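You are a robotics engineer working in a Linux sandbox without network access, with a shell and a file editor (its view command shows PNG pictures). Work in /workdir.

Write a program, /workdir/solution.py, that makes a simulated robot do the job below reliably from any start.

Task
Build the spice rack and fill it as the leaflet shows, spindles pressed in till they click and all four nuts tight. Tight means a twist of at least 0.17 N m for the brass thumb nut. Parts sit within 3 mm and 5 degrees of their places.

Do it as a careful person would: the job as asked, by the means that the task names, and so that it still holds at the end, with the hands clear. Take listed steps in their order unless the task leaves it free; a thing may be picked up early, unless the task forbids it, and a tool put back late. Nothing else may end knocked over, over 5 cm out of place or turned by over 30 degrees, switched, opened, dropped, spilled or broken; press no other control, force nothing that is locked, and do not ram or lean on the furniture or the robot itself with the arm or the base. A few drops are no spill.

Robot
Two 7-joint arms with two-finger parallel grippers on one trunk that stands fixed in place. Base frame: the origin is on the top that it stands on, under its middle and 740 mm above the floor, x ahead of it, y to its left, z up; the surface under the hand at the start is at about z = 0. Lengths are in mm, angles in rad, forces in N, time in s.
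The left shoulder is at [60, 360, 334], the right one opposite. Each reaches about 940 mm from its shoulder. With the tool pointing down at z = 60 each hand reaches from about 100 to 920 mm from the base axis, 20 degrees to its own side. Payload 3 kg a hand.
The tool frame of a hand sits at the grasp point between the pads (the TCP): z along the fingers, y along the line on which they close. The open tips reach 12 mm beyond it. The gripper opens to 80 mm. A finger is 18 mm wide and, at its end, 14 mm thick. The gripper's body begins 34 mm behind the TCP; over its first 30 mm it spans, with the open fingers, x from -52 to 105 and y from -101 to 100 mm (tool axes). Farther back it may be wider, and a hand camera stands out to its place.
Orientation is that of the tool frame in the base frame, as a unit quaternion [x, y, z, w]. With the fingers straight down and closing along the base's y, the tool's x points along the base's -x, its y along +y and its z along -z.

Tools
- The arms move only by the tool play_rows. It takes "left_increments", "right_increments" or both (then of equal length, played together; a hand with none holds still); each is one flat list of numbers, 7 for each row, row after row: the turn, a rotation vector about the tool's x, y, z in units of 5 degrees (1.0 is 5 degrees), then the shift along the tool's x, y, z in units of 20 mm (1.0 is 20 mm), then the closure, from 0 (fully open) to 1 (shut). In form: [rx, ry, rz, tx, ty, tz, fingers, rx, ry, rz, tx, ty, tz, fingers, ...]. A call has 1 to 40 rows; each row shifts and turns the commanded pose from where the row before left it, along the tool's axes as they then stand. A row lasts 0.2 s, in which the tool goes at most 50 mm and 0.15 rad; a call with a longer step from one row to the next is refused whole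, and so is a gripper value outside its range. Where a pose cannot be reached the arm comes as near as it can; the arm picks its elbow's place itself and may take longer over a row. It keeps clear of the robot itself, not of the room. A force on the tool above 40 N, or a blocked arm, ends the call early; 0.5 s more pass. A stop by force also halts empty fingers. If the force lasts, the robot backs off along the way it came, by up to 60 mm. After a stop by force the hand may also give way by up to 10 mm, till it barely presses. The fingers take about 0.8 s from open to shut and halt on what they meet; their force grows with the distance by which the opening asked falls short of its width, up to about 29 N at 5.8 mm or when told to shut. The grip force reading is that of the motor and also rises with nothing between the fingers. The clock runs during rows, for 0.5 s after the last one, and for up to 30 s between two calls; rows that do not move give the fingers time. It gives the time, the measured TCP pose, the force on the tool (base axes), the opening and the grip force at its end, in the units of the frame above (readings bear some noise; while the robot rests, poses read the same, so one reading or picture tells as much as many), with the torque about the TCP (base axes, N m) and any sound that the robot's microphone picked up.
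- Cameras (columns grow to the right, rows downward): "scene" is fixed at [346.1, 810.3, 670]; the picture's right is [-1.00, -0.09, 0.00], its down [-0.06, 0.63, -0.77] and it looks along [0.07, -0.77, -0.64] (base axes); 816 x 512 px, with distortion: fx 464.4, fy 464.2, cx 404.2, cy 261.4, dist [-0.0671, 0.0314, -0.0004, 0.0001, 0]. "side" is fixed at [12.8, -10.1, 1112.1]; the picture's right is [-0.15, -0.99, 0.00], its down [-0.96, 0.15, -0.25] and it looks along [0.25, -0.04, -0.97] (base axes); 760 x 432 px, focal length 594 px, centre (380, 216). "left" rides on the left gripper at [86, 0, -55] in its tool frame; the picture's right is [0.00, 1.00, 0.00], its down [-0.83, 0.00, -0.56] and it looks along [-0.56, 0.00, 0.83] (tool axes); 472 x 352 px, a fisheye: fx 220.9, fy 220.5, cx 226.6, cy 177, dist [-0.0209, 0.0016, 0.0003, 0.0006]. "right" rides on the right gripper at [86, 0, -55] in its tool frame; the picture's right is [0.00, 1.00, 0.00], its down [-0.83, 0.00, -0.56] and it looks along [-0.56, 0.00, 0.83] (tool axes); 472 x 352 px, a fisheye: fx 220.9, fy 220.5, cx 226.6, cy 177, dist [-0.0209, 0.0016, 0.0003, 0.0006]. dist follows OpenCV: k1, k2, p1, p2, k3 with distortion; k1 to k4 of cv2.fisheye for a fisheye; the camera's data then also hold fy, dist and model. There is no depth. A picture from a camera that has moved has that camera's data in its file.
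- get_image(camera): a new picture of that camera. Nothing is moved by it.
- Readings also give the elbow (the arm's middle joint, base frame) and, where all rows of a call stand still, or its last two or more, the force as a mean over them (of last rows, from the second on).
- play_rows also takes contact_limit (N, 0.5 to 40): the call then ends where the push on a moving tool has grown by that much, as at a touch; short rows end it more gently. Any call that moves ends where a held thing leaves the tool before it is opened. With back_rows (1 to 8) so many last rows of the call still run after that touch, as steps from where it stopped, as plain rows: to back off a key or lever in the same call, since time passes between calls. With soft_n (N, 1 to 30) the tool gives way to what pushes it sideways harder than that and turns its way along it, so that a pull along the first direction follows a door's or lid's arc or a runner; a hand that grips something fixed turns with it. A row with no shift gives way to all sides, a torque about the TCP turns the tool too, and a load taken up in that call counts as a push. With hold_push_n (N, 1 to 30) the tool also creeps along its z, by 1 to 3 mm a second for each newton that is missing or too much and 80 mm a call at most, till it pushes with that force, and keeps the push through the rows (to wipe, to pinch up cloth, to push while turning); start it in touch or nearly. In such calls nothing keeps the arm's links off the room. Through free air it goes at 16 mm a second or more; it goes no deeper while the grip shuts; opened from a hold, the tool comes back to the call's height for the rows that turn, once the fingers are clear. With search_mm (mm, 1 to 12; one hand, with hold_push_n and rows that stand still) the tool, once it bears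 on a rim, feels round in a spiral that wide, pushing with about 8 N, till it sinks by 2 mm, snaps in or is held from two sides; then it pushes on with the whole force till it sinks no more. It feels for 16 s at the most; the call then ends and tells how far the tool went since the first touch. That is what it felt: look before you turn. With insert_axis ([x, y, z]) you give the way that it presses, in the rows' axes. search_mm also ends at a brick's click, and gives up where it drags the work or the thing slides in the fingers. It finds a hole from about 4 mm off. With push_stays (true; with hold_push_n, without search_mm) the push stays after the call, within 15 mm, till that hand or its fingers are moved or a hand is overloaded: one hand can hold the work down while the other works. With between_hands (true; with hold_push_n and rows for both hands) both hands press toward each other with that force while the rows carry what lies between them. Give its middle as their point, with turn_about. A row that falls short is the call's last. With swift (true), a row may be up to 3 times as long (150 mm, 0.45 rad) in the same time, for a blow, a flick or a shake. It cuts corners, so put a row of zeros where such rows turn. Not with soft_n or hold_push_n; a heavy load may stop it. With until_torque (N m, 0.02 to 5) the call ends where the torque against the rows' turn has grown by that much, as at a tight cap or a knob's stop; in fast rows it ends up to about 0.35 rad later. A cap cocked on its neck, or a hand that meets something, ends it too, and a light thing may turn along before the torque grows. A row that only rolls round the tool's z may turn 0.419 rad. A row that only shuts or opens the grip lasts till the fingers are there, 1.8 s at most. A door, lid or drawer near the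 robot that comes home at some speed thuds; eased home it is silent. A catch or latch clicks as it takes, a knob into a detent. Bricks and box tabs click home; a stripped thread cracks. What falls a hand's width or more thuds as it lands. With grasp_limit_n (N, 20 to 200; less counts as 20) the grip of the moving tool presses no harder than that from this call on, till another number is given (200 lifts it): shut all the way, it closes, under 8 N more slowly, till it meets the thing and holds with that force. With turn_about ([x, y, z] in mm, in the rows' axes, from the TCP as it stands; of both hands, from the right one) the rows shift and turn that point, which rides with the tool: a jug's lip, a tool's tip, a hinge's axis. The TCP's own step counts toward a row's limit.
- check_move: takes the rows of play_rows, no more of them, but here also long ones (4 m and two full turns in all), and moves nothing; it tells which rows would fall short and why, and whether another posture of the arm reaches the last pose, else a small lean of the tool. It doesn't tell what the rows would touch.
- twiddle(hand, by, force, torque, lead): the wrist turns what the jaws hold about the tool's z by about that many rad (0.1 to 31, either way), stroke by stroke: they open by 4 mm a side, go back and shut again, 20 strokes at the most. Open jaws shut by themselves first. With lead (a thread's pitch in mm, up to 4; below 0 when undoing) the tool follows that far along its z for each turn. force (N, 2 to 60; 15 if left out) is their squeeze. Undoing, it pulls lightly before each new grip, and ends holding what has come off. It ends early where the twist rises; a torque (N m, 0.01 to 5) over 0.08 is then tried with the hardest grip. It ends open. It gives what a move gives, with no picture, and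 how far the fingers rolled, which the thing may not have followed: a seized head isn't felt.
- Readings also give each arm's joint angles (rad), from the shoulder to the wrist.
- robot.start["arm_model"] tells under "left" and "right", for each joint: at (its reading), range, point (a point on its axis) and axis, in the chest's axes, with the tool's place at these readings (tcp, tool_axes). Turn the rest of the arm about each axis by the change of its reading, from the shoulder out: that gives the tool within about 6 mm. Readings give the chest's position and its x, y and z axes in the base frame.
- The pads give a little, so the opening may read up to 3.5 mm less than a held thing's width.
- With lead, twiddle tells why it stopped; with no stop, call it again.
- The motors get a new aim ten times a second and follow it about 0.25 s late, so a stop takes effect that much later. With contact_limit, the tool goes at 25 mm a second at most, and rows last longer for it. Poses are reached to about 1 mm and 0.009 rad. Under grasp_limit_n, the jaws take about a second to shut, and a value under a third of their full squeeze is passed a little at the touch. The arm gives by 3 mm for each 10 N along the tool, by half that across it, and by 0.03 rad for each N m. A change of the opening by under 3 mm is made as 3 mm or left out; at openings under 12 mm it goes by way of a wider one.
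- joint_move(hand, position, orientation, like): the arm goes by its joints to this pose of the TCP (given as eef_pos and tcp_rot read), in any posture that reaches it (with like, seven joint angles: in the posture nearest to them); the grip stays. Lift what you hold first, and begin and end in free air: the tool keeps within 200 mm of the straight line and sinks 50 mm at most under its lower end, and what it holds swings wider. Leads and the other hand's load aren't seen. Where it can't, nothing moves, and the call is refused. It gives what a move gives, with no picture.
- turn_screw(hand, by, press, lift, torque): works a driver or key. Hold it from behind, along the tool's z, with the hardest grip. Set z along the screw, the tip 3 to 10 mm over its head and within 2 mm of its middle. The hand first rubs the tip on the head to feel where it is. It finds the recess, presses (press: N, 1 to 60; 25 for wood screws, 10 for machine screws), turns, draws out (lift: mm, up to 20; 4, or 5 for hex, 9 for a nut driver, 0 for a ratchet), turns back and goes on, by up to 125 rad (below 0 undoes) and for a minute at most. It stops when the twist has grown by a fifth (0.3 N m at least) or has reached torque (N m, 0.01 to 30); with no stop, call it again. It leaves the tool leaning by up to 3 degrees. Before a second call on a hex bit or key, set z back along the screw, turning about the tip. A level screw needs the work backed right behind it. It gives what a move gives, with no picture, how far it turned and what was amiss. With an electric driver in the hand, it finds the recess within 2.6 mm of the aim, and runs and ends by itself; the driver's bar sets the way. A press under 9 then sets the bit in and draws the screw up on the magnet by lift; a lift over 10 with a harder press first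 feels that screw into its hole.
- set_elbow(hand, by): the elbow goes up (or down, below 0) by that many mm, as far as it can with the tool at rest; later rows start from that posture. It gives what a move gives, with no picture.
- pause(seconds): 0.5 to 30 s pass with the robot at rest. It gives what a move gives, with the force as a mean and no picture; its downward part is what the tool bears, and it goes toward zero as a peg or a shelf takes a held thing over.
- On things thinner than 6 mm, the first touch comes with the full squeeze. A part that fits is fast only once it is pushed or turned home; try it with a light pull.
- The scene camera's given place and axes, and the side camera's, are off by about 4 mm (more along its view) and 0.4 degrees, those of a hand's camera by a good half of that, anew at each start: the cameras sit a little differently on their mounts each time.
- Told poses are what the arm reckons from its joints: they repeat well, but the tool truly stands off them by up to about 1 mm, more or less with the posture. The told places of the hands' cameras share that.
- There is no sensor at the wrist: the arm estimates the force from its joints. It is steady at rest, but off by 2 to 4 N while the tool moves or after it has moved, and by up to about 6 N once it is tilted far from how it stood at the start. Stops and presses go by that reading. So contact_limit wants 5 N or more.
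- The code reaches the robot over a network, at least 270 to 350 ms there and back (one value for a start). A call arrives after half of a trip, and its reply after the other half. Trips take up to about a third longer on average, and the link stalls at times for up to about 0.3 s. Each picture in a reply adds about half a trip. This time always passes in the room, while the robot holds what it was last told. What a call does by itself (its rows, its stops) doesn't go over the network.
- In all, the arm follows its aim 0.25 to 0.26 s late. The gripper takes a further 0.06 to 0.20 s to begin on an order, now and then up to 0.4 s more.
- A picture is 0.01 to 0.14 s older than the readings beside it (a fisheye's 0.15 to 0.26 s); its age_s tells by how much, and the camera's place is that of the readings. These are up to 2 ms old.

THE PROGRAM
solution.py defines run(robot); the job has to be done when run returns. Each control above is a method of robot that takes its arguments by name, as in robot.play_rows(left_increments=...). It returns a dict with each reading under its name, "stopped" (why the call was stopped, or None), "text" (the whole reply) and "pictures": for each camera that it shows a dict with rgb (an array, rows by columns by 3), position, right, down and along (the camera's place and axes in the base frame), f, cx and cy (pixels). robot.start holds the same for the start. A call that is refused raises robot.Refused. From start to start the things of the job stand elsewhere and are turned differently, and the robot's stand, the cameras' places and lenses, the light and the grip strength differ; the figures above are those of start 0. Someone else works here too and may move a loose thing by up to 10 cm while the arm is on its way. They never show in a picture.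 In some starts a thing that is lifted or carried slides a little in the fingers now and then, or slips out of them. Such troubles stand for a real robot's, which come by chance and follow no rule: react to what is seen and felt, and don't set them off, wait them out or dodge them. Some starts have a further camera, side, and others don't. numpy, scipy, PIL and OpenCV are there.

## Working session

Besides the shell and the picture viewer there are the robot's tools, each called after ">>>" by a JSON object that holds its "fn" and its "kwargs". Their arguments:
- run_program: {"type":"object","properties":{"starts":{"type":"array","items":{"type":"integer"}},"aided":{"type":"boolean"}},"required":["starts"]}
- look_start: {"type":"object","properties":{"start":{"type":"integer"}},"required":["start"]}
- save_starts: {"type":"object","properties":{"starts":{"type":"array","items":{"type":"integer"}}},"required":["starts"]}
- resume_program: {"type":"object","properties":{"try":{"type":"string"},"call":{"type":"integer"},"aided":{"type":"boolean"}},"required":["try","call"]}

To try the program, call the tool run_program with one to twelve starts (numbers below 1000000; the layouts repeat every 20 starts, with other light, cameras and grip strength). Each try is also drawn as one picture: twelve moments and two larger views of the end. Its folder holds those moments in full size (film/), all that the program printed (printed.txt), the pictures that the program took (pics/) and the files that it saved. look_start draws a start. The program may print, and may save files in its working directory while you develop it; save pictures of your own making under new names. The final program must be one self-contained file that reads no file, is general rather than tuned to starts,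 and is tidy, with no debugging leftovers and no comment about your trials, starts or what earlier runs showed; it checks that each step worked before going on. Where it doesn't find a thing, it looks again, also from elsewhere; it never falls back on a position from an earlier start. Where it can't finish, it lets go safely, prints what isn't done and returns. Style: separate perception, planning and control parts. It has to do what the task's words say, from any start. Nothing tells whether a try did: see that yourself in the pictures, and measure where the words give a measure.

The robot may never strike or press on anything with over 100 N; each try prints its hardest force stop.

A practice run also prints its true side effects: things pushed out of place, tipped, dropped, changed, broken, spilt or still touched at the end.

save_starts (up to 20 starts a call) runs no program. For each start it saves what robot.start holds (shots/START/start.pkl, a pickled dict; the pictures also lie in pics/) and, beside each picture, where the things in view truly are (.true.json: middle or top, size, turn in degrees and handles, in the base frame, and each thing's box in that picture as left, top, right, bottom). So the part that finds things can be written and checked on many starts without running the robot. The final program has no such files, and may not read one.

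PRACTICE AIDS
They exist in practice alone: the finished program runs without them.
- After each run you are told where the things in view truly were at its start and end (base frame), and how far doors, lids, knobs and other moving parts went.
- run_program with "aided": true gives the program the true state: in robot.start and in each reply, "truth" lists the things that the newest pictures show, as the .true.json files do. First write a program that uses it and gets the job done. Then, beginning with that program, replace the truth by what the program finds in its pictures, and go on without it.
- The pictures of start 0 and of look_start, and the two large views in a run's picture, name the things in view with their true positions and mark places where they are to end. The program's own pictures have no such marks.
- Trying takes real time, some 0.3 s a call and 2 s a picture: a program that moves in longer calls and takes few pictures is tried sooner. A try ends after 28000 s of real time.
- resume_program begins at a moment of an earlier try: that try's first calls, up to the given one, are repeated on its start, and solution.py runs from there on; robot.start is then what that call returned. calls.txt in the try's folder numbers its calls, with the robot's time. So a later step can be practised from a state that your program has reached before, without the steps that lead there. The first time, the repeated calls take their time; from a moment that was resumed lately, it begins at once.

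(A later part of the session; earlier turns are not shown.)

```bash
cd /workdir; cat src/f_grasps.py
```

```text
# ======================================================================================================
# Planning: grasps and transfers
# ======================================================================================================

DOWN = turn(y=np.pi)
CEILING = 108.0
TABLE_HALF_WIDTH = 420.0
TILTS = (0.0, 0.12, 0.24, 0.36, 0.48, 0.62, 0.76, 0.9, 1.1, 1.3, 1.5)


def raised(frame, height):
    return shift(z=height) @ frame


def tips_below(tilt):
    """How far the fingertips reach below the TCP of a hand that tilts about the line on which its jaws close."""
    return 12 * np.cos(tilt) + 9 * np.abs(np.sin(tilt))


def height_span(solids):
    heights = [solid.frame[2, 3] + side * solid.extent[2] for solid in solids for side in (1, -1)]
    return min(heights), max(heights)


def spins(count):
    return [turn(z=2 * np.pi * i / count) for i in range(count)]


def flips(height):
    return spins(2) + [spin @ shift(z=height) @ turn(x=np.pi) for spin in spins(2)]


def lying_grasps(radius, height, lower_height):
    """Grasps that take a round part where it lies: most of them can stand it up, the others only move it."""
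    choices = [(height, tilt, 2 + abs(tilt - 0.8)) for tilt in TILTS[5:]] + [(lower_height, tilt, 3.5) for tilt in (1.57, 1.95, 2.3)]
    grasps = []
    for z, tilt, cost in choices:
        offset = max(1.5 + tips_below(np.pi / 2 - tilt) - radius, 0)
        grasps += [(side * offset, z + offset / np.tan(tilt), side * tilt, cost) for side in (1, -1)]
    return grasps


class Hold:
    """How a kind of part is held: the TCP's height on it, the jaws' reading, and the freedom that is left.

    `turns` are the motions that leave the part as it is, and `offsets` maps places along the part to how
    unwelcome they are. The hand may tilt about the line on which its jaws close. `further` lists grasps
    of last resort, each as offset, height, tilt and cost. Jaws that come down askew by one of the `skews`
    swing the part into line as they close. All of it refers to the part in the stance.
    """

    def __init__(self, height, width, turns, offsets, most_tilt, yaws=(0.0,), skews=(0.0,), spare=18.0, further=(),
                 stance=np.eye(4)):
        self.width, self.wide, self.loose, self.turns = width, width + spare, width + min(spare - 5, 22), np.array(turns)
        tilts = sorted({sign * tilt for tilt in TILTS for sign in (1, -1) if tilt <= most_tilt})
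        choices = [(x, max(height, 1.5 + tips_below(t)), t, cost + 2.5 * abs(t)) for x, cost in offsets.items() for t in tilts]
        choices = list(itertools.product(choices + list(further), yaws, skews))
        self.costs = np.array([cost + abs(skew) for (*_, cost), _, skew in choices])
        self.approaches, self.grasps = (
            inverse(stance) @ [on_table(x, 0, yaw + share * skew, z) @ DOWN @ turn(y=t) for (x, z, t, _), yaw, skew in choices]
            for share in (1, 0))


ACROSS = (np.pi / 2, -np.pi / 2)
NUT_BY_THE_TIPS = [(4, 16, 0.9, 3.5), (4, 18.5, 0.95, 4), (3, 21.2, 1.0, 4.5), (6, 21.2, 1.0, 5.5)]
NUT_BY_ITS_FOOT = [(-2.5, 0.5, 0.8 - np.pi, 3)]
RAIL_HOLD = Hold(13.5, 19.3, spins(2), {0: 0, -25: 0.5, 25: 0.5, -50: 1.2, 50: 1.2, -85: 3.0, 85: 3.0, -110: 5.0, 110: 5.0}, 0.9)
HOLDS = {
    'shelf': Hold(24.5, 12.5, spins(1), {0: 0}, 0.24, yaws=ACROSS, spare=27),
    'back board': Hold(50, 8.6, flips(60), {-28: 0, 0: 0.4, 28: 0.6, -55: 0.6, 55: 1.0, -85: 2.0, 85: 2.0}, 1.1),
    'spindle': Hold(54, 12.8, spins(24), {0: 0}, 0.9, further=lying_grasps(6.5, 48, 24)),
    'end board': Hold(44, 21.6, flips(50), {0: 0, -16: 0.5, 16: 0.5, -37: 3.0, 37: 3.0}, 1.3),
    'grooved rail': RAIL_HOLD,
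    'bored rail': RAIL_HOLD,
    'nut': Hold(NUT_HEIGHT, 20.6, spins(24), {0: 0}, 0.9, further=lying_grasps(10.5, 8, 7) + NUT_BY_THE_TIPS + NUT_BY_ITS_FOOT),
    **{jar: Hold(85, 43.5, spins(24), {0: 0}, 0.48, further=lying_grasps(22, 85, 25)) for jar in JARS},
}
FLAT_HOLDS = {
    'back board': Hold(13.5, 59.6, flips(60), {0: 0, -20: 0.5, 20: 0.5}, 0.9, stance=STANCES['back board'][FLAT]),
    'end board': Hold(16.5, 49.6, flips(50), {-28: 0, 28: 0, 0: 1.0}, 0.9, stance=STANCES['end board'][FLAT]),
}
SKEW_HOLD = Hold(44, 21.6, flips(50), {0: 3, -25: 3.5, 25: 3.5}, 0.76, skews=(0.4, -0.4, 0.75, -0.75), spare=42)
LYING_HOLDS = {
    'spindle': [Hold(6.5, 51, spins(2), {0: 3}, 0.62, yaws=ACROSS, spare=28.5, stance=STANCES['spindle'][ON_END]),
                Hold(6.5, 12.8, spins(2), {0: 3, -20: 3.5, 20: 3.5}, 0.62, yaws=(0, np.pi), skews=(0.35, -0.35, 0.7, -0.7),
                     spare=32, stance=STANCES['spindle'][ON_END])],
    'back board': [Hold(13.5, 59.6, flips(60), {-50: 3, 50: 3, -75: 4, 75: 4, -100: 5, 100: 5}, 0.76, stance=STANCES['back board'][FLAT])],
    'end board': [Hold(16.5, 49.6, flips(50), {0: 3, -35: 3.5, 35: 3.5}, 0.76, skews=(0, 0.4, -0.4), spare=30,
                       stance=STANCES['end board'][FLAT])],
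    'nut': [Hold(10.5, 16.6, spins(2), {0: 3}, 0.76, yaws=ACROSS, stance=STANCES['nut'][ON_END])],
    **{jar: [Hold(30, 43.5, spins(2), {0: 3, -30: 3.5, 30: 3.5}, 0.76, yaws=(0, np.pi), skews=(0, 0.3, -0.3, 0.6, -0.6),
                  spare=36, stance=STANCES[jar][ON_END])] for jar in JARS},
}
UNSTEADY = ('back board', 'spindle')


def hold_for(thing):
    return FLAT_HOLDS[thing.kind] if thing.kind in BOARDS and thing.stance == FLAT else HOLDS[thing.kind]


def rough_holds(thing):
    """Holds that only serve to get a thing out of a tight place."""
    if thing.stance == UPRIGHT:
        return [SKEW_HOLD] if thing.kind == 'end board' else []
    return LYING_HOLDS.get(thing.kind, [])


class Seat:
    """Where a kind of part belongs on the shelf.

    `entry` tells how far above that it meets what it goes into, and `resting` how far above that it
    comes to rest before it is pressed or turned home.
    """

    def __init__(self, kind, place, entry, resting=0.0):
        self.kind, self.place, self.entry, self.resting = kind, place, entry, resting


def seats_of(jar_order):
    """The leaflet's steps, in their order."""
    return [Seat('back board', shift(0, STUD_Y, 12), 6),
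            *(Seat('spindle', shift(x, -STUD_Y, 8), 10, 1.5) for x in SPINDLE_X),
            *(Seat('end board', on_table(x, 0, np.pi / 2, SHELF_TOP), 71) for x in (STUD_X, -STUD_X)),
            Seat('grooved rail', shift(0, STUD_Y, 68), 21), Seat('bored rail', shift(0, -STUD_Y, 68), 21),
            *(Seat('nut', shift(x * STUD_X, y * STUD_Y, 78), 11, 6) for x, y in ((1, 1), (-1, -1), (1, -1), (-1, 1))),
            *(Seat(f'{colour} jar', shift(x, 0, 10), 8) for colour, x in zip(jar_order, POCKET_X))]


class Stop:
    """One end of a transfer: the part's pose, and the arm's postures above it and at it."""

    def __init__(self, cost, frame=None, postures=None):
        self.cost, self.frame, self.postures = cost, frame, postures


def stops_at(space, frames, grasps, opening, lifts, near=None):
    """For each grasp, the easiest way down to a part that may stand in any of the poses; the first lift is preferred."""
    hand = hand_spheres(opening)
    tools = frames @ grasps[:, None]
    tilts = np.arccos(np.clip(-tools[..., 2, 2], -1, 1))
    costs = 6 * shortfall(tools[..., 2, 3] - tips_below(tilts), -1, 1.4) + 2 * ramp(tilts, 0.9, 1.5)
    costs[(np.abs(tools[..., 2, 1]) > 0.1) | (tilts > 1.55)] = np.inf
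    sound = np.isfinite(costs)
    if sound.any():
        costs[sound] += 2 * shortfall(space.hand_gaps(tools[sound], hand), 1.4, 8)
    postures, strains = np.zeros(costs.shape + (2, 7)), np.full(costs.shape, np.inf)
    for lift, extra in zip(lifts, (0.0, 1.0)):
        wanted = np.isfinite(costs) & (strains.min(1, keepdims=True) > 2 * extra)
        if wanted.any():
            found, strain = space.reach(np.stack([raised(tools[wanted], lift), tools[wanted]], 1), hand)
            better = strain + extra < strains[wanted]
            postures[wanted] = np.where(better[:, None, None], found, postures[wanted])
            strains[wanted] = np.minimum(strain + extra, strains[wanted])
    costs += strains
    order = costs if near is None else costs + 0.25 * posture_distance(postures[:, :, 0], near)
    return [Stop(costs[i, j], frames[j], postures[i, j]) for i, j in enumerate(order.argmin(1))]


class Transfer:
    """One arm takes a thing by one of a hold's grasps to a goal: its seat, or for the time being a spot on the table."""

    def __init__(self, arm, thing, hold, index, start, end, goal, seat):
        self.arm, self.thing, self.hold, self.start, self.end, self.goal, self.seat = arm, thing, hold, start, end, goal, seat
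        self.approach, self.grasp, self.cost = hold.approaches[index], hold.grasps[index], hold.costs[index] + start.cost + end.cost


def bother_of_moving(thing):
    return 0.8 + thing.shape[0].half[0] / 70


def can_twirl(grasp):
    return tilt_of(DOWN @ grasp) < 0.11


def cheapest(options):
    options = [option for option in options if option is not None and np.isfinite(option.cost)]
    return min(options, key=lambda option: option.cost, default=None)


class Planner:
    """Chooses arms, grasps and places to put things by, from what is believed about the table."""

    def __init__(self, arms, bench):
        self.arms, self.bench = arms, bench

    def space(self, arm, *without, alone=False):
        return Space(arm.chain, arm.other.chain, self.bench.solids(*without), None if alone else arm.other.body())

    def stops(self, arm, thing, hold, frame, grasps, opening, seat=None, without=(), near=None):
        """The ways down to a thing, if it stood at the frame."""
        space = self.space(arm, thing, *without, alone=True)
        solids = [solid.moved(frame) for solid in thing.shape]
        space.things += solids[thing.kind == 'shelf':]
        bottom, top = height_span(solids)
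        least_lift = max(seat.entry + 14 if seat else 0, (top - bottom) / 2 + 25 if top > 93 and not seat else 0, 36)
        full_lift = CEILING - bottom
        found = stops_at(space, frame @ hold.turns, grasps, opening, (max(full_lift, least_lift), least_lift), near)
        if seat and seat.kind == 'nut':
            for stop, grasp in zip(found, grasps):
                stop.cost += self._twirling(space, stop, grasp) if np.isfinite(stop.cost) else 0
        return found

    @staticmethod
    def _twirling(space, stop, grasp):
        """The strain of turning the hand all round over a stud; a hand that leans has to come again for that."""
        if not can_twirl(grasp):
            return 4.0 if tilt_of(DOWN @ grasp) > 0.55 else np.inf
        postures = np.tile(stop.postures[1], (16, 1))
        postures[:, 6] = np.linspace(space.chain.low[6], space.chain.high[6], 16)
        of_hand, _, spare = space.gaps(postures, hand_spheres(36))
        return float(shortfall(of_hand.min(), 1.0, 1.5) + 1.5 * shortfall(spare.min(), 6, 35))

    def transfer(self, things, goal, seat=None, without=(), hold=None):
        """The easiest way for one arm to bring one of the things straight to the goal."""
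        hold, best = hold or hold_for(things[0]), None
        on_stud = seat and seat.kind == 'nut' and things[0].seat is seat
        for low, high in ((-1, 0.0),) if on_stud else ((-1, 0.65), (0.65, 1.7), (1.7, np.inf)):
            chosen = np.flatnonzero((hold.costs > low) & (hold.costs <= high))
            for arm in self.arms:
                if not len(chosen) or best and best.cost < low + 0.6:
                    continue
                ends = self.stops(arm, things[0], hold, goal, hold.grasps[chosen], hold.loose, seat, without)
                usable = [(i, end) for i, end in zip(chosen, ends) if hold.costs[i] + end.cost < (best.cost if best else np.inf)]
                for thing in things if usable else ():
                    approaches = hold.approaches[[i for i, _ in usable]]
                    starts = self.stops(arm, thing, hold, thing.frame, approaches, hold.wide, thing.seat, without)
                    best = cheapest([best] + [Transfer(arm, thing, hold, i, start, end, goal, seat)
                                              for (i, end), start in zip(usable, starts)])
        return best

    def _table_poses(self, thing, bearing):
        """Footings for a thing on the table before the robot, the spheres that it fills there, and how unhandy each is.

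        A toppled part is best laid with its top towards a shoulder, and with room there for a leaning hand.
        """
        top = bearing[:3, 2] * (1, 1, 0)
        spheres = thing.bulk.moved(bearing).spheres(25)
        if not is_upright(bearing):
            yaws = np.arange(-4, 4) * np.pi / 4
            spheres = np.vstack([spheres, [(*(85 * top + side * np.cross(top, (0, 0, 70)))[:2], 85, 18) for side in (-1, 0, 1)]])
        else:
            yaws = [0.0] if thing.shape[0].is_round else yaw_of(thing.frame) + np.arange(-6, 6) * np.pi / 12
        frames = np.array([on_table(x, y, yaw) for yaw in yaws for x in range(160, 560, 20) for y in range(-400, 401, 20)])
        centres = spheres[:, :3] @ frames[:, :3, :3].transpose(0, 2, 1) + frames[:, None, :3, 3]
        ways = np.array([arm.chain.shoulder[:2] - frames[:, :2, 3] for arm in self.arms])
        reach = np.linalg.norm(ways, axis=-1)
        costs = ((np.maximum(330 - reach, 0) + np.maximum(reach - 640, 0)).sum(0) / 100
                 + np.linalg.norm(frames[:, :2, 3] - (330, 0), axis=1) / 700
                 - 0.8 * ((unit(ways) * (frames[:, :2, :3] @ top)).sum(-1) * ramp(reach, 300, 450)).max(0))
        kept = (np.abs(centres[..., 1]) + spheres[:, 3]).max(1) < TABLE_HALF_WIDTH
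        return frames[kept], (centres[kept], spheres[:, 3]), costs[kept]

    @staticmethod
    def _best_apart(frames, costs, count):
        best = []
        while len(best) < count and np.isfinite(costs.min()):
            best.append(frames[costs.argmin()])
            alike = frames[:, :2, 0] @ best[-1][:2, 0] > 0.8
            costs[alike & (np.linalg.norm(frames[:, :2, 3] - best[-1][:2, 3], axis=1) < 70)] = np.inf
        return best

    def free_spots(self, thing, bearing, count, shun=()):
        """Poses for a thing with a bearing on the open table, the roomiest and handiest first."""
        frames, spheres, costs = self._table_poses(thing, bearing)
        costs += 2 * shortfall(gap_to_solids(*spheres, self.bench.solids(thing) + self.bench.fixed + list(shun)), 22, 110)
        return [frame @ bearing for frame in self._best_apart(frames, costs, count)]

    def spots_for_load(self, arm, stance=None):
        """Where an arm can set down what it holds, the easiest first.

        Unless a stance is asked for, a spindle is best laid down and all else stood up.
        """
        thing = arm.load
        spots = [] if arm.taken_from is None else [(4.0, arm.taken_from)]
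        for index, bearing in enumerate(STANCES[thing.kind]):
            unwelcome = 3.0 * ((index == UPRIGHT) == (thing.kind == 'spindle') if stance is None else index != stance)
            spots += [(unwelcome + 0.15 * rank, spot) for rank, spot in enumerate(self.free_spots(thing, bearing, 12))]
< truncated lines 280-289 >
...ts have to make way."""
        bench = self.bench
        frames, spheres, costs = self._table_poses(bench.shelf, np.eye(4))
        studs = np.array([(x, y, 130) for x in (-STUD_X, STUD_X) for y in (-STUD_Y, STUD_Y)])
        studs = studs @ frames[:, :3, :3].transpose(0, 2, 1) + frames[:, None, :3, 3]
        costs += (2 * shortfall(gap_to_solids(studs, 145.0, bench.fixed + bench.leaflet.solids()), 0, 70)
                  + shortfall(gap_to_solids(*spheres, bench.solids(bench.shelf, *bench.loose())), 25, 90))
        for thing in bench.loose():
            costs += bother_of_moving(thing) * (1 - 0.9 * ramp(gap_to_solids(*spheres, thing.solids()), 22, 23))
        return self._best_apart(frames, costs, count)

    def in_the_way(self, site):
        """The loose parts that stand on a site for the shelf."""
        spheres = self.bench.shelf.shape[0].moved(site).spheres(25)
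        return [thing for thing in self.bench.loose() if gap_to_solids(spheres[None, :, :3], spheres[:, 3], thing.solids()) < 17]

    def aside(self, thing, shun=(), bearing=None, holds=None):
        """A transfer of a loose thing to a free spot, with the bearing that it has unless another is given."""
        spots, options = self.free_spots(thing, thing.bearing if bearing is None else bearing, 6, shun), []
        for hold in [hold_for(thing), *rough_holds(thing)] if holds is None else holds:
            for spot in spots:
                options.append(self.transfer([thing], spot, hold=hold))
                if options[-1] and options[-1].end.cost < 1.5:
                    break
            if any(option and option.cost < 5 for option in options):
                break
        return cheapest(options)

    def eased(self, transfer, things):
        """The transfer, unless it is hard to begin and a rough hold gets one of the things into the open more easily."""
        if transfer and transfer.start.cost < 3:
            return transfer
        return cheapest([transfer] + [self.aside(thing, holds=rough_holds(thing)) for thing in things])

    def relay(self, things, goal, seat, bound):
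        """A first leg to a free spot from where the thing can be brought to the goal, if both cost less than the bound."""
        best, (count, easy) = None, (6, 1.5) if things[0].stance == UPRIGHT else (25, 2.5)
        for spot in self.free_spots(things[0], things[0].bearing, count):
            second = self.transfer([Thing(things[0].kind, spot)], goal, seat, things)
            first = second and second.cost < bound - 1.5 and self.transfer(things, spot)
            if first and first.cost + second.cost + 1.5 < bound:
                best, bound = first, first.cost + second.cost + 1.5
                if max(second.start.cost, first.end.cost) < easy:
                    break
        return best

    def clearing(self, things, goals, seat=None, shun=()):
        """A transfer that takes a loose thing out of the way, so that one of the things gets to one of the goals."""
        places = [thing.frame for thing in things] + goals[:1]
        distances = {other: min(other.solids()[0].distance(place[:3, 3]) for place in places) for other in self.bench.loose()}
        ways = [(goals[0], seat, None)] + [(goal, None, hold) for goal in goals[1:] for hold in [None, *rough_holds(things[0])]]
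        for other in sorted(distances, key=distances.get):
            if other not in things and distances[other] < 240:
                if any(self.transfer(things, goal, its_seat, [other], hold) for goal, its_seat, hold in ways):
                    radius = max(distances[other] + 50, 130)
                    best = self.aside(other, [*shun, *(cylinder(radius, (0, 50), None, *place[:2, 3]) for place in places)])
                    if best:
                        return best
        return None

    def righting(self, thing, seat):
        """A transfer that gets a toppled part a step nearer to its seat.

        A flat board is first stood on its end. A nut that is upside down is let go on its rim, and falls on its side.
        """
        bearing = np.eye(4)
        if thing.support:
            return self.aside(thing)
        if thing.kind in BOARDS and thing.stance == FLAT:
            bearing = STANCES[thing.kind][ON_END]
        elif thing.stance == UPSIDE_DOWN:
            bearing = NUT_ON_ITS_RIM
        if is_upright(bearing) and thing.kind in ('nut', *UNSTEADY):
            goals = [self.bench.shelf.frame @ seat.place]
            direct = self.transfer([thing], goals[0], seat)
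        else:
            goals, seat = self.free_spots(thing, bearing, 2), None
            direct = self.aside(thing, bearing=bearing, holds=[hold_for(thing)])
        if not goals or direct and max(direct.start.cost, direct.end.cost) < 3:
            return direct
        return (self.eased(self.relay([thing], goals[0], seat, direct.cost if direct else np.inf) or direct, [thing])
                or self.clearing([thing], goals[:1] + self.free_spots(thing, thing.bearing, 2), seat))

    def next_transfer(self, seat):
        """What to do next so that the seat gets its part.

        What lies on the shelf has to go first, even if the back board has to come out again for that.
        """
        board, = self.bench.of('back board')
        for thing in self.bench.things:
            if thing.support is self.bench.shelf and thing.stance != UPRIGHT:
                return self.aside(thing) or (self.aside(board) if board.support is thing.support else None)
        things = [thing for thing in self.bench.of(seat.kind) if not thing.fitted and not thing.missing]
        things = [thing for thing in things if thing.support is self.bench.shelf] or things
        for thing in [thing for thing in things if thing.stance != UPRIGHT]:
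            things.remove(thing)
            transfer = self.righting(thing, seat)
            if transfer:
                return transfer
        if not things:
            return None
        goal = self.bench.shelf.frame @ seat.place
        direct = self.transfer(things, goal, seat)
        if direct and (direct.cost < 3 or direct.thing.seat is seat) or seat.kind in UNSTEADY:
            return direct or self.clearing(things, [goal], seat)
        return (self.eased(self.relay(things, goal, seat, direct.cost if direct else np.inf) or direct, things)
                or self.clearing(things, [goal] + self.free_spots(things[0], np.eye(4), 2), seat))

    def hardship(self, frame, seats, bound):
        """How hard the rack would be to build on a shelf at the frame; infinite once that passes the bound."""
        shelf, total = self.bench.shelf, 0.0
        place, shelf.place = shelf.place, frame
        for seat in seats[11:7:-1] + seats[5::-1]:
            thing, hold = self.bench.of(seat.kind)[0], HOLDS[seat.kind]
            if thing.support is None:
                easy = hold.costs < 0.7
                cost = min(stop.cost + extra for arm in self.arms for extra, stop in zip(hold.costs[easy], self.stops(
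                    arm, thing, hold, frame @ seat.place, hold.grasps[easy], hold.loose, seat, self.bench.loose())))
            else:
                transfer = self.transfer(self.bench.of(seat.kind), frame @ seat.place, seat, self.bench.loose())
                cost = transfer.cost if transfer else np.inf
            total += max(cost - 1.5, 0)
            if total >= bound:
                break
        shelf.place = place
        return total if total < bound else np.inf

    def better_site(self, seats):
        """Where the shelf has to go for the hands to get at it, or None if it may stay."""
        shelf, best = self.bench.shelf, None
        bound = self.hardship(shelf.frame, seats, np.inf) - 4
        note(f'hardship {bound + 4:.1f}', 2)
        for site in self.sites(8) if bound > 0 else ():
            bother = sum(map(bother_of_moving, self.in_the_way(site)))
            if bother < bound and self.transfer([shelf], site, without=self.bench.loose()):
                hardship = bother + self.hardship(site, seats, bound - bother)
                note(f'  site {np.round(site[:2, 3])} {np.degrees(yaw_of(site)):.0f} {bother:.1f} {hardship:.1f}', 3)
                if hardship < bound:
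                    best, bound = site, hardship - 1
        return best

    def towards_site(self, site):
        """What to do next so that the shelf gets to the site."""
        shelf = self.bench.shelf
        shun = [shelf.shape[0].grown(15).moved(site)]
        for thing in self.in_the_way(site):
            return self.aside(thing, shun) or self.clearing([thing], self.free_spots(thing, thing.bearing, 2, shun), shun=shun)
        return self.transfer([shelf], site) or self.clearing([shelf], [site], shun=shun)

    def hemmed_in(self, seats):
        """A transfer that takes a part away from where the growing rack would shut it in."""
        bench = self.bench
        loose = bench.loose()
        for thing in loose:
            if bench.shelf.solids()[0].distance(thing.frame[:3, 3]) < 140:
                hold = hold_for(thing)
                rack = [Thing(seat.kind, seat.place, bench.shelf) for seat in seats[:[s.kind for s in seats].index(thing.kind)]]
                bench.things += rack
                later = min(stop.cost + extra for arm in self.arms for extra, stop in zip(
                    hold.costs, self.stops(arm, thing, hold, thing.frame, hold.grasps, hold.wide, None, loose)))
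                del bench.things[-len(rack):]
                if later > 3.5:
                    best = self.aside(thing)
                    if best and best.cost < later - 1:
                        return best
        return None


# ======================================================================================================
# Planning: travel and places to look from
# ======================================================================================================

UNSEEN = [box((-100, 800), 2000, (0, 130)), box((440, 800), 2000, (0, 270))]
LOOKOUTS = [(170, 50), (400, 90), (400, 330), (350, 560), (130, 650)]
FURTHER_LOOKOUTS = [(280, -40), (470, 200), (280, 220), (300, 430), (480, 470), (240, 660), (0, 620)]
LOOKOUT_HEIGHT = 420.0


class Navigator:
    """Finds routes for the arms, and postures from which to look."""

    def __init__(self, bench):
        self.bench, self.random = bench, np.random.default_rng(0)

    def space(self, arm):
        unseen = UNSEEN if self.bench.leaflet.missing else []
        return Space(arm.chain, arm.other.chain, self.bench.solids() + unseen, arm.other.body())

    def route(self, arm, goal):
        """Keeps above the height of all parts and well clear of everything, as far as there is a way to."""
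        high, hand = self.space(arm), arm.hand()
        lowest = (arm.chain.spheres([arm.posture, goal], hand)[1][..., 2] - hand[:, 3]).min()
        if lowest > CEILING - 18:
            high.things.append(box((-200, 800), 2000, (0, CEILING - 25)))
        for space, margins in ((high, (25, 30, 15)), (self.space(arm), (20, 25, 8)), (self.space(arm), (12, 16, 2))):
            route = space.route(arm.posture, goal, hand, margins, self.random)
            if route:
                return route
        return None

    def ways_aside(self, arm, postures, hand):
        """Postures for the other arm that leave room for these, the best first; none if there is room."""
        def room(spheres):
            return min(gap_to_spheres(*spheres_of, spheres[None, :, :3], spheres[:, 3]).min(), 130)

        other = arm.other
        spheres_of = np.concatenate(arm.chain.spheres(postures, hand), 1), np.append(arm.chain.body[:, 3], hand[:, 3])
        rests = resting_postures(other.chain)
        rooms = np.array([room(other.chain.filled(rest, other.hand())) for rest in rests])
        if other.tool[2, 3] > 380 and room(other.body()) > rooms.max() - 8:
            return []
        return rests[np.argsort(4 * np.arange(len(rests)) - rooms)]

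    def lookouts(self):
        """Two rounds of spots to look from; the second differs each time."""
        return LOOKOUTS, FURTHER_LOOKOUTS + self.random.uniform(-35, 35, np.shape(FURTHER_LOOKOUTS))

    def lookout(self, arm, x, y):
        """A posture that has the camera look straight down from high above a spot, or None."""
        heading = np.arctan2(y - arm.chain.shoulder[1], x - arm.chain.shoulder[0])
        turns = np.array([0, 0.8, -0.8])
        tools = [[on_table(x, y, heading + np.pi / 2 + angle, LOOKOUT_HEIGHT) @ turn(x=np.pi) @ inverse(arm.lens.seat)]
                 for angle in turns]
        postures, strains = self.space(arm).reach(tools, arm.hand())
        best = (strains + np.abs(turns)).argmin()
        return postures[best, 0] if np.isfinite(strains[best]) else None

    def _ease(self, space, postures, hand):
        return space.strain(postures, hand) + 2 * shortfall(space.gaps(postures, hand)[0], 10, 20)

    def round_of(self, arm, frame):
        """Four postures above a thing that differ only by the wrist's turn."""
        space, hand, chain = self.space(arm), arm.hand(), arm.chain
        space.other = None
        heading = np.arctan2(*(frame[:2, 3] - chain.shoulder[:2])[::-1])
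        choices = np.array(list(itertools.product((0, 70, -70), (0, 70, -70), (0, 0.3, -0.3, 0.55))))
        tools = [[on_table(*frame[:2, 3], heading, 160 + 60 * abs(tilt)) @ shift(x, y) @ DOWN @ turn(y=tilt)] for x, y, tilt in choices]
        postures, strains = space.reach(tools, hand)
        rounds = np.repeat(postures, 4, 1)
        rounds[..., 6] = (chain.low[6] + chain.high[6]) / 2 + np.array([-2.2, -0.75, 0.75, 2.2])
        costs = strains + self._ease(space, rounds.reshape(-1, 7), hand).reshape(-1, 4).max(1) + np.abs(choices) @ (0.01, 0.01, 2)
        return rounds[costs.argmin()] if np.isfinite(costs.min()) else []

    def side_view(self, arm, posture, target):
        """A posture near the given one from which the camera sees a point from another side, or None."""
        space, chain = self.space(arm), arm.chain
        choices = np.array(list(itertools.product((1.57, -1.57, 1.05, -1.05, 2.1, -2.1), (0, 60))))
        tools = np.array([raised(chain.forward(posture)[0], height) @ turn(z=angle) for angle, height in choices])
        seeds = posture + np.outer(choices[:, 0], np.eye(7)[6]) * chain.roll_sense
        postures, reached = chain.solve(tools, np.clip(seeds, chain.low, chain.high))
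        eyes = (tools @ arm.lens.seat)[:, :3, 3]
        hidden = [nearest_hit(eye, unit(target - eye)[None], space.things)[0] < np.linalg.norm(target - eye) - 30 for eye in eyes]
        costs = (self._ease(space, postures, arm.hand()) + np.abs(np.abs(choices[:, 0]) - 1.57) + choices[:, 1] / 200
                 + 0.15 * posture_distance(postures, arm.posture) + 1.5 * np.array(hidden) + np.where(reached, 0, np.inf))
        return postures[costs.argmin()] if np.isfinite(costs.min()) else None
```

```bash
cd /workdir; cat src/h_job.py
```

```text
# ======================================================================================================
# The job
# ======================================================================================================

ATTEMPTS = 7
RUN_DOWN_TORQUE, FINAL_TORQUES, THREAD_LEAD = 0.12, (0.26, 0.22, 0.2), 1.0


class Changed(Setback):
    """The table or the load is not as the plan took it to be."""
    weight = 0.4


class Lost(Setback):
    """A look over the whole table did not show a thing."""
    weight = 2.5


class Blocked(Setback):
    """The load cannot be set down where it was meant to go."""


@contextmanager
def blaming(arm, stop):
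    """Makes later plans shun the stop's posture if the moves there go wrong."""
    try:
        yield
    except Changed:
        raise
    except Setback as setback:
        arm.chain.failed += [stop.postures[1]] * (3 if isinstance(setback, Refusal) else 1)
        raise


class Job:
    """Carries out the leaflet's steps and checks each of them."""

    def __init__(self, robot):
        readings = dict(robot.start)
        self.arms = left, right = [Arm(robot, name, readings) for name in ('left', 'right')]
        left.other, right.other = right, left
        self.bench = Bench(POLE + left.chain.stand + right.chain.stand)
        self.planner, self.navigator = Planner(self.arms, self.bench), Navigator(self.bench)
        self.seats, self.misfits, self.berth = seats_of(COLOURS), 0, None

    # Getting about and looking

    def go(self, arm, posture):
        if np.abs(arm.posture - posture).max() > 0.01:
            route = self.navigator.route(arm, posture)
            if route is None:
                raise Setback(f'the {arm.name} arm finds no way')
            arm.follow(route)

    def make_way(self, arm, postures):
        for rest in self.navigator.ways_aside(arm, postures, arm.hand()):
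            route = self.navigator.route(arm.other, rest)
            if route is not None:
                return arm.other.follow(route)

    def view_from(self, arm, posture):
        """The view from a posture, in a list that is empty if the arm cannot get there."""
        route = None if posture is None else self.navigator.route(arm, posture)
        if route is None:
            return []
        arm.follow(route)
        return [arm.look()]

    def look_round(self, arm, stop, point):
        """Looks at a point from the side, and then from above the stop, where the arm stays."""
        views = self.view_from(arm, self.navigator.side_view(arm, stop.postures[0], point))
        self.go(arm, stop.postures[0])
        return views + [arm.look()]

    def views_all_round(self, arm, thing):
        postures = self.navigator.round_of(arm, thing.frame)
        if len(postures):
            self.make_way(arm, postures)
        return [view for posture in postures for view in self.view_from(arm, posture)]

    def survey(self, wanted):
        """Looks over the table from above, and from further places as long as a wanted thing is missing."""
        views = []
        for spots in self.navigator.lookouts():
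            for arm in self.arms:
                side = np.sign(arm.chain.shoulder[1])
                self.make_way(arm, [resting_postures(arm.chain)[5]])
                for x, y in spots:
                    views += self.view_from(arm, self.navigator.lookout(arm, x, side * y))
            self.bench.take_stock(views, wanted)
            if not any(thing.missing for thing in wanted):
                return views
        self.search_supports([thing for thing in wanted if thing.missing and thing.kind == 'spindle'])
        if any(thing.missing for thing in wanted):
            raise Lost('not found: ' + ', '.join(thing.kind for thing in wanted if thing.missing))
        return views

    def search_supports(self, spindles):
        """Looks closely at the shelf and the holder for spindles that are not on the table."""
        views_of = {}
        for support in (self.bench.shelf, self.bench.holder) if spindles else ():
            views = [view for arm in self.arms for view in self.views_all_round(arm, support)]
            if views:
                self.relocate(views, support)
                views_of[support] = views
        for spindle in spindles:
            self.bench.spot_on_supports(spindle, views_of)

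    def get_bearings(self):
        """Finds everything, and learns from the shelf how each hand's camera truly sits."""
        bench = self.bench
        for arm in self.arms:
            arm.line(raised(arm.tool, max(LOOKOUT_HEIGHT - arm.tool[2, 3], 0)), 45)
        views = self.survey(bench.landmarks)
        close = []
        for arm in self.arms[::-1]:
            own = self.views_all_round(arm, bench.shelf)
            if len(own) > 2:
                self.relocate(own, bench.shelf)
                bench.calibrate(own)
                if not arm.lens.is_calibrated:
                    raise Changed('the outline of the shelf was not made out')
            close += own
        bench.refine(bench.loose(), views)
        bench.take_stock(views, bench.things)
        if bench.missing():
            views += self.survey(bench.things)
        bench.tell_apart(close or views, views)
        self.seats = seats_of(bench.jar_order)
        return True

    def relocate(self, views, target, point=None):
        """Brings the bench up to date from the views; nothing that they should show may be gone."""
        for thing in self.bench.follow_up(views, target, point):
            raise Changed(f'the {thing.kind} is not where it was')

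    def confirm(self, arm, planned, tool, opening, thing):
        """Makes sure that a pose of the tool, as the last look has it, is still near the plan and free."""
        distance, angle = apart(planned, tool)
        gap = self.planner.space(arm, thing).hand_gaps(tool[None], hand_spheres(opening))[0]
        if distance > 15 or angle > 0.15 or gap < 0.5:
            raise Changed('the way down is not as planned')

    # Taking up and setting down

    def approach(self, transfer):
        """Lowers the open jaws round a thing, after a look at how it stands; gives the pose that they were to take."""
        arm, thing, stop, hold = transfer.arm, transfer.thing, transfer.start, transfer.hold
        self.make_way(arm, [*stop.postures, *transfer.end.postures])
        if abs(arm.opening - hold.wide) > 3:
            arm.open_to(hold.wide)
        planned = stop.frame @ transfer.approach
        views = self.look_round(arm, stop, planned[:3, 3])
        self.relocate(views, thing.root, planned[:3, 3])
        self.bench.examine(thing, views)
        tool = min(thing.frame @ hold.turns @ transfer.approach, key=lambda variant: apart(variant, planned)[1])
        self.confirm(arm, planned, tool, hold.wide, thing)
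        arm.line(raised(tool, arm.aim[2, 3] - tool[2, 3]))
        touched = arm.line(tool, 10, contact_limit=12)
        if touched and apart(tool, arm.tool)[0] > (3 if thing.stance == UPRIGHT else 18):
            self.bench.not_there(thing)
            raise Setback(f'the fingers met something above the {thing.kind}')
        if touched or thing.kind == 'spindle' and thing.stance != UPRIGHT and arm.line(raised(tool, -5), 1.2, contact_limit=6):
            arm.line(raised(arm.tool, 0.5))
        return tool

    def take(self, transfer):
        arm, thing = transfer.arm, transfer.thing
        tool = self.approach(transfer)
        self.grip(transfer)
        miss = inverse(arm.tool) @ tool
        thing.fallen |= bool(arm.tool[2, 3] > tool[2, 3] + 4)
        note(f'  grip {arm.opening:.1f} miss {np.round(miss[:3, 3], 1)}', 3)
        self.berth = (thing.support, thing.place, thing.seat)
        arm.hold, arm.taken_from = transfer.hold, None if thing.support else thing.place
        self.bench.things.remove(thing)
        thing.place = shift(miss[0, 3], 0, miss[2, 3]) @ turn(y=rotation_vector(miss[:3, :3])[1]) @ inverse(transfer.grasp)
        thing.support, thing.seat, thing.fitted, arm.load = None, None, False, thing
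        arm.line(raised(arm.aim, 20), 6)
        self.rise(arm, transfer.start)

    def grip(self, transfer):
        """Closes the jaws. They may catch a toppled part askew, which then still counts as fallen."""
        arm, thing, hold = transfer.arm, transfer.thing, transfer.hold
        arm.open_to(0)
        widest = hold.width + 3 if thing.stance == UPRIGHT else hold.wide - 4
        if not hold.width - 3 < arm.opening < widest:
            note(f'  grip {arm.opening:.1f}', 3)
            self.bench.not_there(thing)
            raise Setback(f'the jaws did not close on the {thing.kind}')
        thing.fallen = arm.opening > hold.width + 3 or thing.stance != UPRIGHT and thing.support is not None

    def check_grip(self, arm):
        """Gives up a load that has left the jaws."""
        if arm.load and arm.opening < arm.hold.width - 5:
            thing, arm.load = arm.load, None
            self.bench.let_fall(thing, arm.tool @ thing.place, *self.berth)
            raise Changed(f'the {thing.kind} slipped out of the jaws')

    def measure_load(self, arm, views):
        """Sees whether the held part has slid or swung in the jaws."""
        place = self.bench.place_in_hand(arm.load, views)
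        if place is not None:
            arm.load.place = place
            for view in views:
                view.load = arm.held()

    def bring(self, arm, goal, seat=None):
        """Carries the load over its goal and looks; gives the stop there and the pose that the part is to take."""
        thing, bench, opening = arm.load, self.bench, arm.hold.loose
        grasp = inverse(thing.place)
        stop = self.planner.stops(arm, thing, arm.hold, goal, grasp[None], opening, seat, near=arm.posture)[0]
        if not np.isfinite(stop.cost):
            raise Blocked(f'the {thing.kind} cannot be set down as it is held')
        variant = inverse(bench.shelf.frame) @ stop.frame if seat else None
        point = raised(stop.frame, seat.entry if seat else 0)[:3, 3]
        with blaming(arm, stop):
            self.make_way(arm, stop.postures)
            views = self.look_round(arm, stop, point)
        self.check_grip(arm)
        self.measure_load(arm, views)
        self.relocate(views, bench.shelf if seat else None, point)
        frame = bench.shelf.frame @ variant if seat else stop.frame
        self.confirm(arm, stop.frame @ grasp, frame @ inverse(thing.place), opening, thing)
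        return stop, frame

    def lower(self, arm, frame, entry):
        """Lets the load down till it bears on something."""
        tool = frame @ inverse(arm.load.place)
        arm.line(raised(tool, arm.aim[2, 3] - tool[2, 3]))
        if not arm.line(raised(tool, entry + 10), 10, contact_limit=12):
            way = np.concatenate([np.arange(entry + 6, 7, -5), np.arange(6, -4.5, -2)])
            arm.play([raised(tool, height) for height in way], contact_limit=8)
        self.check_grip(arm)
        note(f'  down {np.round((inverse(frame) @ arm.tool @ arm.load.place)[:3, 3], 1)}', 3)

    @staticmethod
    def height(arm, frame):
        """How far above the frame the load stands."""
        return (arm.tool @ arm.load.place)[2, 3] - frame[2, 3]

    def let_go(self, arm, place, support=None, seat=None):
        thing, arm.load = arm.load, None
        thing.place, thing.support, thing.seat = place, support, seat
        self.bench.things.append(thing)
        arm.aim = raised(arm.tool, 0.5)
        arm.open_to(arm.hold.loose)
        return thing

    def rise(self, arm, stop):
        arm.line(raised(arm.aim, max(arm.chain.forward(stop.postures[0])[0, 2, 3] - arm.aim[2, 3], 5)), 20)
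        self.check_grip(arm)

    def put_by(self, arm, spot):
        """Sets the load down on the table."""
        stop, frame = self.bring(arm, spot)
        if not self.planner.has_room(arm.load, frame):
            raise Blocked('the spot on the table is taken')
        with blaming(arm, stop):
            self.lower(arm, frame, 0)
        if self.height(arm, frame) > (30 if arm.load.fallen else 12):
            self.rise(arm, stop)
            raise Blocked('the spot on the table is not free')
        thing = self.let_go(arm, spot)
        thing.place = thing.footing @ thing.bearing
        self.rise(arm, stop)

    def unload(self, arm, stance=None):
        """Puts the load down on any free spot."""
        for spot in self.planner.spots_for_load(arm, stance):
            with suppress(Blocked):
                return self.put_by(arm, spot)
        raise Setback(f'there is no place for the {arm.load.kind}')

    # Building

    def insert(self, arm, seat):
        """Puts the load into its seat and makes it fast there; a part that will not go in is put by, to be taken anew."""
        shelf = self.bench.shelf
        stop, frame = self.bring(arm, shelf.frame @ seat.place, seat)
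        self.berth = (shelf, raised(seat.place, seat.resting), seat)
        with blaming(arm, stop):
            arm.sounds.clear()
            self.lower(arm, frame, seat.entry)
            went_in = self.click_home(arm, frame, seat) if seat.kind == 'spindle' else self.settle(arm, frame, seat)
        if not went_in:
            self.misfits += 1
            arm.load.fallen = True
            arm.chain.failed.append(stop.postures[1])
            self.rise(arm, stop)
            if seat.kind not in UNSTEADY or self.misfits % 3 == 0:
                self.unload(arm)
            raise Setback(f'the {seat.kind} did not go in')
        grasp = inverse(arm.load.place)
        thing = self.let_go(arm, self.berth[1], shelf, seat)
        if seat.kind != 'nut' or can_twirl(grasp):
            self.make_fast(arm, thing, stop)
        self.rise(arm, stop)

    def push_down(self, arm, frame, enough):
        if self.height(arm, frame) > enough:
            arm.line(raised(arm.aim, -self.height(arm, frame) - 3), 2, contact_limit=9)
            note(f'  pressed {np.round((inverse(frame) @ arm.tool @ arm.load.place)[:3, 3], 1)}', 2)
        self.check_grip(arm)

    def feel_down(self, arm, frame, enough):
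        """Feels for the way in wherever the load rests on a rim, till it is low enough or gets no lower."""
        before = np.inf
        self.push_down(arm, frame, enough)
        while enough < self.height(arm, frame) < before - 1.5:
            before = self.height(arm, frame)
            arm.feel_in(10, min(4 + 2 * self.misfits, 9))
            note(f'  felt {np.round((inverse(frame) @ arm.tool @ arm.load.place)[:3, 3], 1)}', 2)
            self.push_down(arm, frame, enough)

    def settle(self, arm, frame, seat):
        """Tells whether the load has come down on its seat."""
        self.feel_down(arm, frame, seat.resting + 1.3)
        return -3.5 < self.height(arm, frame) - seat.resting < 2.4

    def click_home(self, arm, frame, seat):
        """Presses a spindle whose peg has found its hole; tells whether it clicked."""
        self.feel_down(arm, frame, seat.entry - 3)
        for force in (25, 34):
            if not arm.heard_click() and self.height(arm, frame) < seat.entry - 3:
                arm.line(raised(arm.aim, -self.height(arm, frame) - 12), 2, contact_limit=force)
                note(f'  pushed {self.height(arm, frame):.1f}', 3)
        return arm.heard_click()

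    def run_down(self, arm, nut):
        """Turns the nut between the jaws till it bears on the rail, with the hand following it down."""
        middle, stopped = arm.tool[:2, 3], ''
        for _ in range(4):
            left = nut.place[2, 3] - nut.seat.place[2, 3]
            stopped, angle = arm.twiddle(min(2 * np.pi * left / THREAD_LEAD + 6, 16.0), RUN_DOWN_TORQUE, lead=THREAD_LEAD)
            nut.place = raised(nut.place, -min(angle / (2 * np.pi) * THREAD_LEAD, left))
            note(f'  nut {angle:.1f} {np.round(arm.tool[:3, 3] - (*middle, nut.frame[2, 3] + NUT_HEIGHT), 1)}', 3)
            across = np.zeros(2) if stopped else np.clip(middle - arm.tool[:2, 3], -3, 3)
            arm.line(shift(*across, nut.frame[2, 3] + NUT_HEIGHT - arm.tool[2, 3]) @ arm.aim)
            if stopped:
                break
        if 'twist' not in stopped or nut.place[2, 3] > nut.seat.place[2, 3] + 2:
            raise Setback('the nut did not run down')

    @staticmethod
    def tighten(arm):
        """Tightens the nut between the jaws with as high a torque as the pads will carry."""
        for torque in FINAL_TORQUES:
            stopped, _ = arm.twiddle(0.45, torque, force=60.0)
            if 'twist' in stopped:
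                return
            if stopped:
                break
            arm.open_to(36)
            arm.quarter_roll()
        raise Setback('the nut did not come tight')

    def make_fast(self, arm, thing, stop):
        """Finishes a step whose part is in its seat, between the jaws."""
        if thing.kind == 'nut':
            with blaming(arm, stop):
                self.run_down(arm, thing)
                self.tighten(arm)
        thing.place, thing.fitted = thing.seat.place, True

    def carry_out(self, transfer):
        note(f'{transfer.thing.kind} by {transfer.arm.name} cost {transfer.cost:.1f} stance {transfer.thing.stance} tilt {tilt_of(DOWN @ transfer.start.frame @ transfer.grasp):.1f}>{tilt_of(DOWN @ transfer.end.frame @ transfer.grasp):.1f} x {transfer.grasp[0, 3]:.0f}' + ('' if transfer.seat else f' to {np.round(transfer.end.frame[:2, 3])}'), 2)
        arm, thing = transfer.arm, transfer.thing
        if thing.kind == 'nut' and thing.seat and thing.seat is transfer.seat:
            with blaming(arm, transfer.start):
                self.approach(transfer)
                self.grip(transfer)
            self.make_fast(arm, thing, transfer.start)
            return self.rise(arm, transfer.start)
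        stance = thing.stance
        with blaming(arm, transfer.start):
            self.take(transfer)
        if thing.fallen and stance != UPRIGHT:
            self.unload(arm, stance)
        elif transfer.seat:
            self.insert(arm, transfer.seat)
        else:
            self.put_by(arm, transfer.goal)

    # The order of the work

    def persist(self, step):
        """Repeats a step, getting clear after each setback, till it says that it is done."""
        setbacks = 0
        for _ in range(4 * ATTEMPTS):
            try:
                if step():
                    return
            except Setback as setback:
                note(f'SETBACK {setback}', 1)
                setbacks += setback.weight
                if setbacks >= ATTEMPTS:
                    raise
                self.get_clear()
        raise Setback('too many moves were needed')

    def get_clear(self):
        """Opens jaws that hold nothing, and lifts both hands above the parts."""
        for arm in self.arms:
            with suppress(Setback):
                self.check_grip(arm)
            with suppress(Setback):
                arm.aim = arm.tool
                if not arm.load and arm.closure > 0.95:
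                    arm.open_to(max(arm.opening + 14, 30))
                hand = arm.hand()
                lowest = (carry(arm.tool, hand[:, :3])[:, 2] - hand[:, 3]).min()
                if lowest < CEILING - 15:
                    arm.line(raised(arm.aim, CEILING - lowest), 15)

    def regroup(self):
        """Empties the hands and finds what has gone astray."""
        for arm in self.arms:
            if arm.load:
                self.unload(arm)
        if self.bench.missing():
            self.survey(self.bench.things)

    def move_shelf(self, site):
        self.regroup()
        transfer = self.planner.towards_site(site)
        if transfer:
            self.carry_out(transfer)
        return transfer is None or transfer.thing is self.bench.shelf

    def free_parts(self):
        self.regroup()
        transfer = self.planner.hemmed_in(self.seats)
        if transfer:
            self.carry_out(transfer)
        return transfer is None

    def undone(self):
        """The seats that are not filled, in the leaflet's order."""
        filled = [thing.seat for thing in self.bench.things if thing.fitted]
        return [seat for seat in self.seats if seat not in filled]

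    def fill(self, seat):
        """Makes a move towards filling the seat, if that is the step that is due; tells whether another is due now."""
        bearer = next((arm for arm in self.arms if arm.load and arm.load.kind == seat.kind), None)
        if seat not in self.undone()[:1]:
            return True
        if bearer:
            if self.bench.missing():
                self.survey(self.bench.things)
            try:
                self.insert(bearer, seat)
            except Blocked:
                self.unload(bearer)
        else:
            self.regroup()
            transfer = self.planner.next_transfer(seat)
            if transfer is None:
                raise Setback(f'no hand gets the {seat.kind} to its place')
            self.carry_out(transfer)
        return False

    def do_step(self, seat):
        self.get_clear()
        self.misfits = 0
        for arm in self.arms:
            arm.chain.failed.clear()
        self.persist(lambda: self.fill(seat))

    def work(self):
        self.persist(self.get_bearings)
        site = self.planner.better_site(self.seats)
        with suppress(Setback):
            if site is not None:
                self.persist(lambda: self.move_shelf(site))
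            self.persist(self.free_parts)
        for _ in range(len(self.seats) + ATTEMPTS):
            if self.undone():
                self.do_step(self.undone()[0])

    def withdraw(self):
        """Puts down whatever is still held, and takes both hands away from the table."""
        for arm in 3 * self.arms:
            self.get_clear()
            with suppress(Setback):
                if arm.load:
                    self.unload(arm)
                self.go(arm, resting_postures(arm.chain)[0])


def run(robot):
    job = Job(robot)
    try:
        job.work()
    except Setback as setback:
        print(f'Stopped, because {setback}.')
    finally:
        job.withdraw()
        undone = [seat.kind for seat in job.undone()]
        print('Not done: ' + ', '.join(undone) if undone else 'The rack is built and filled.')
```

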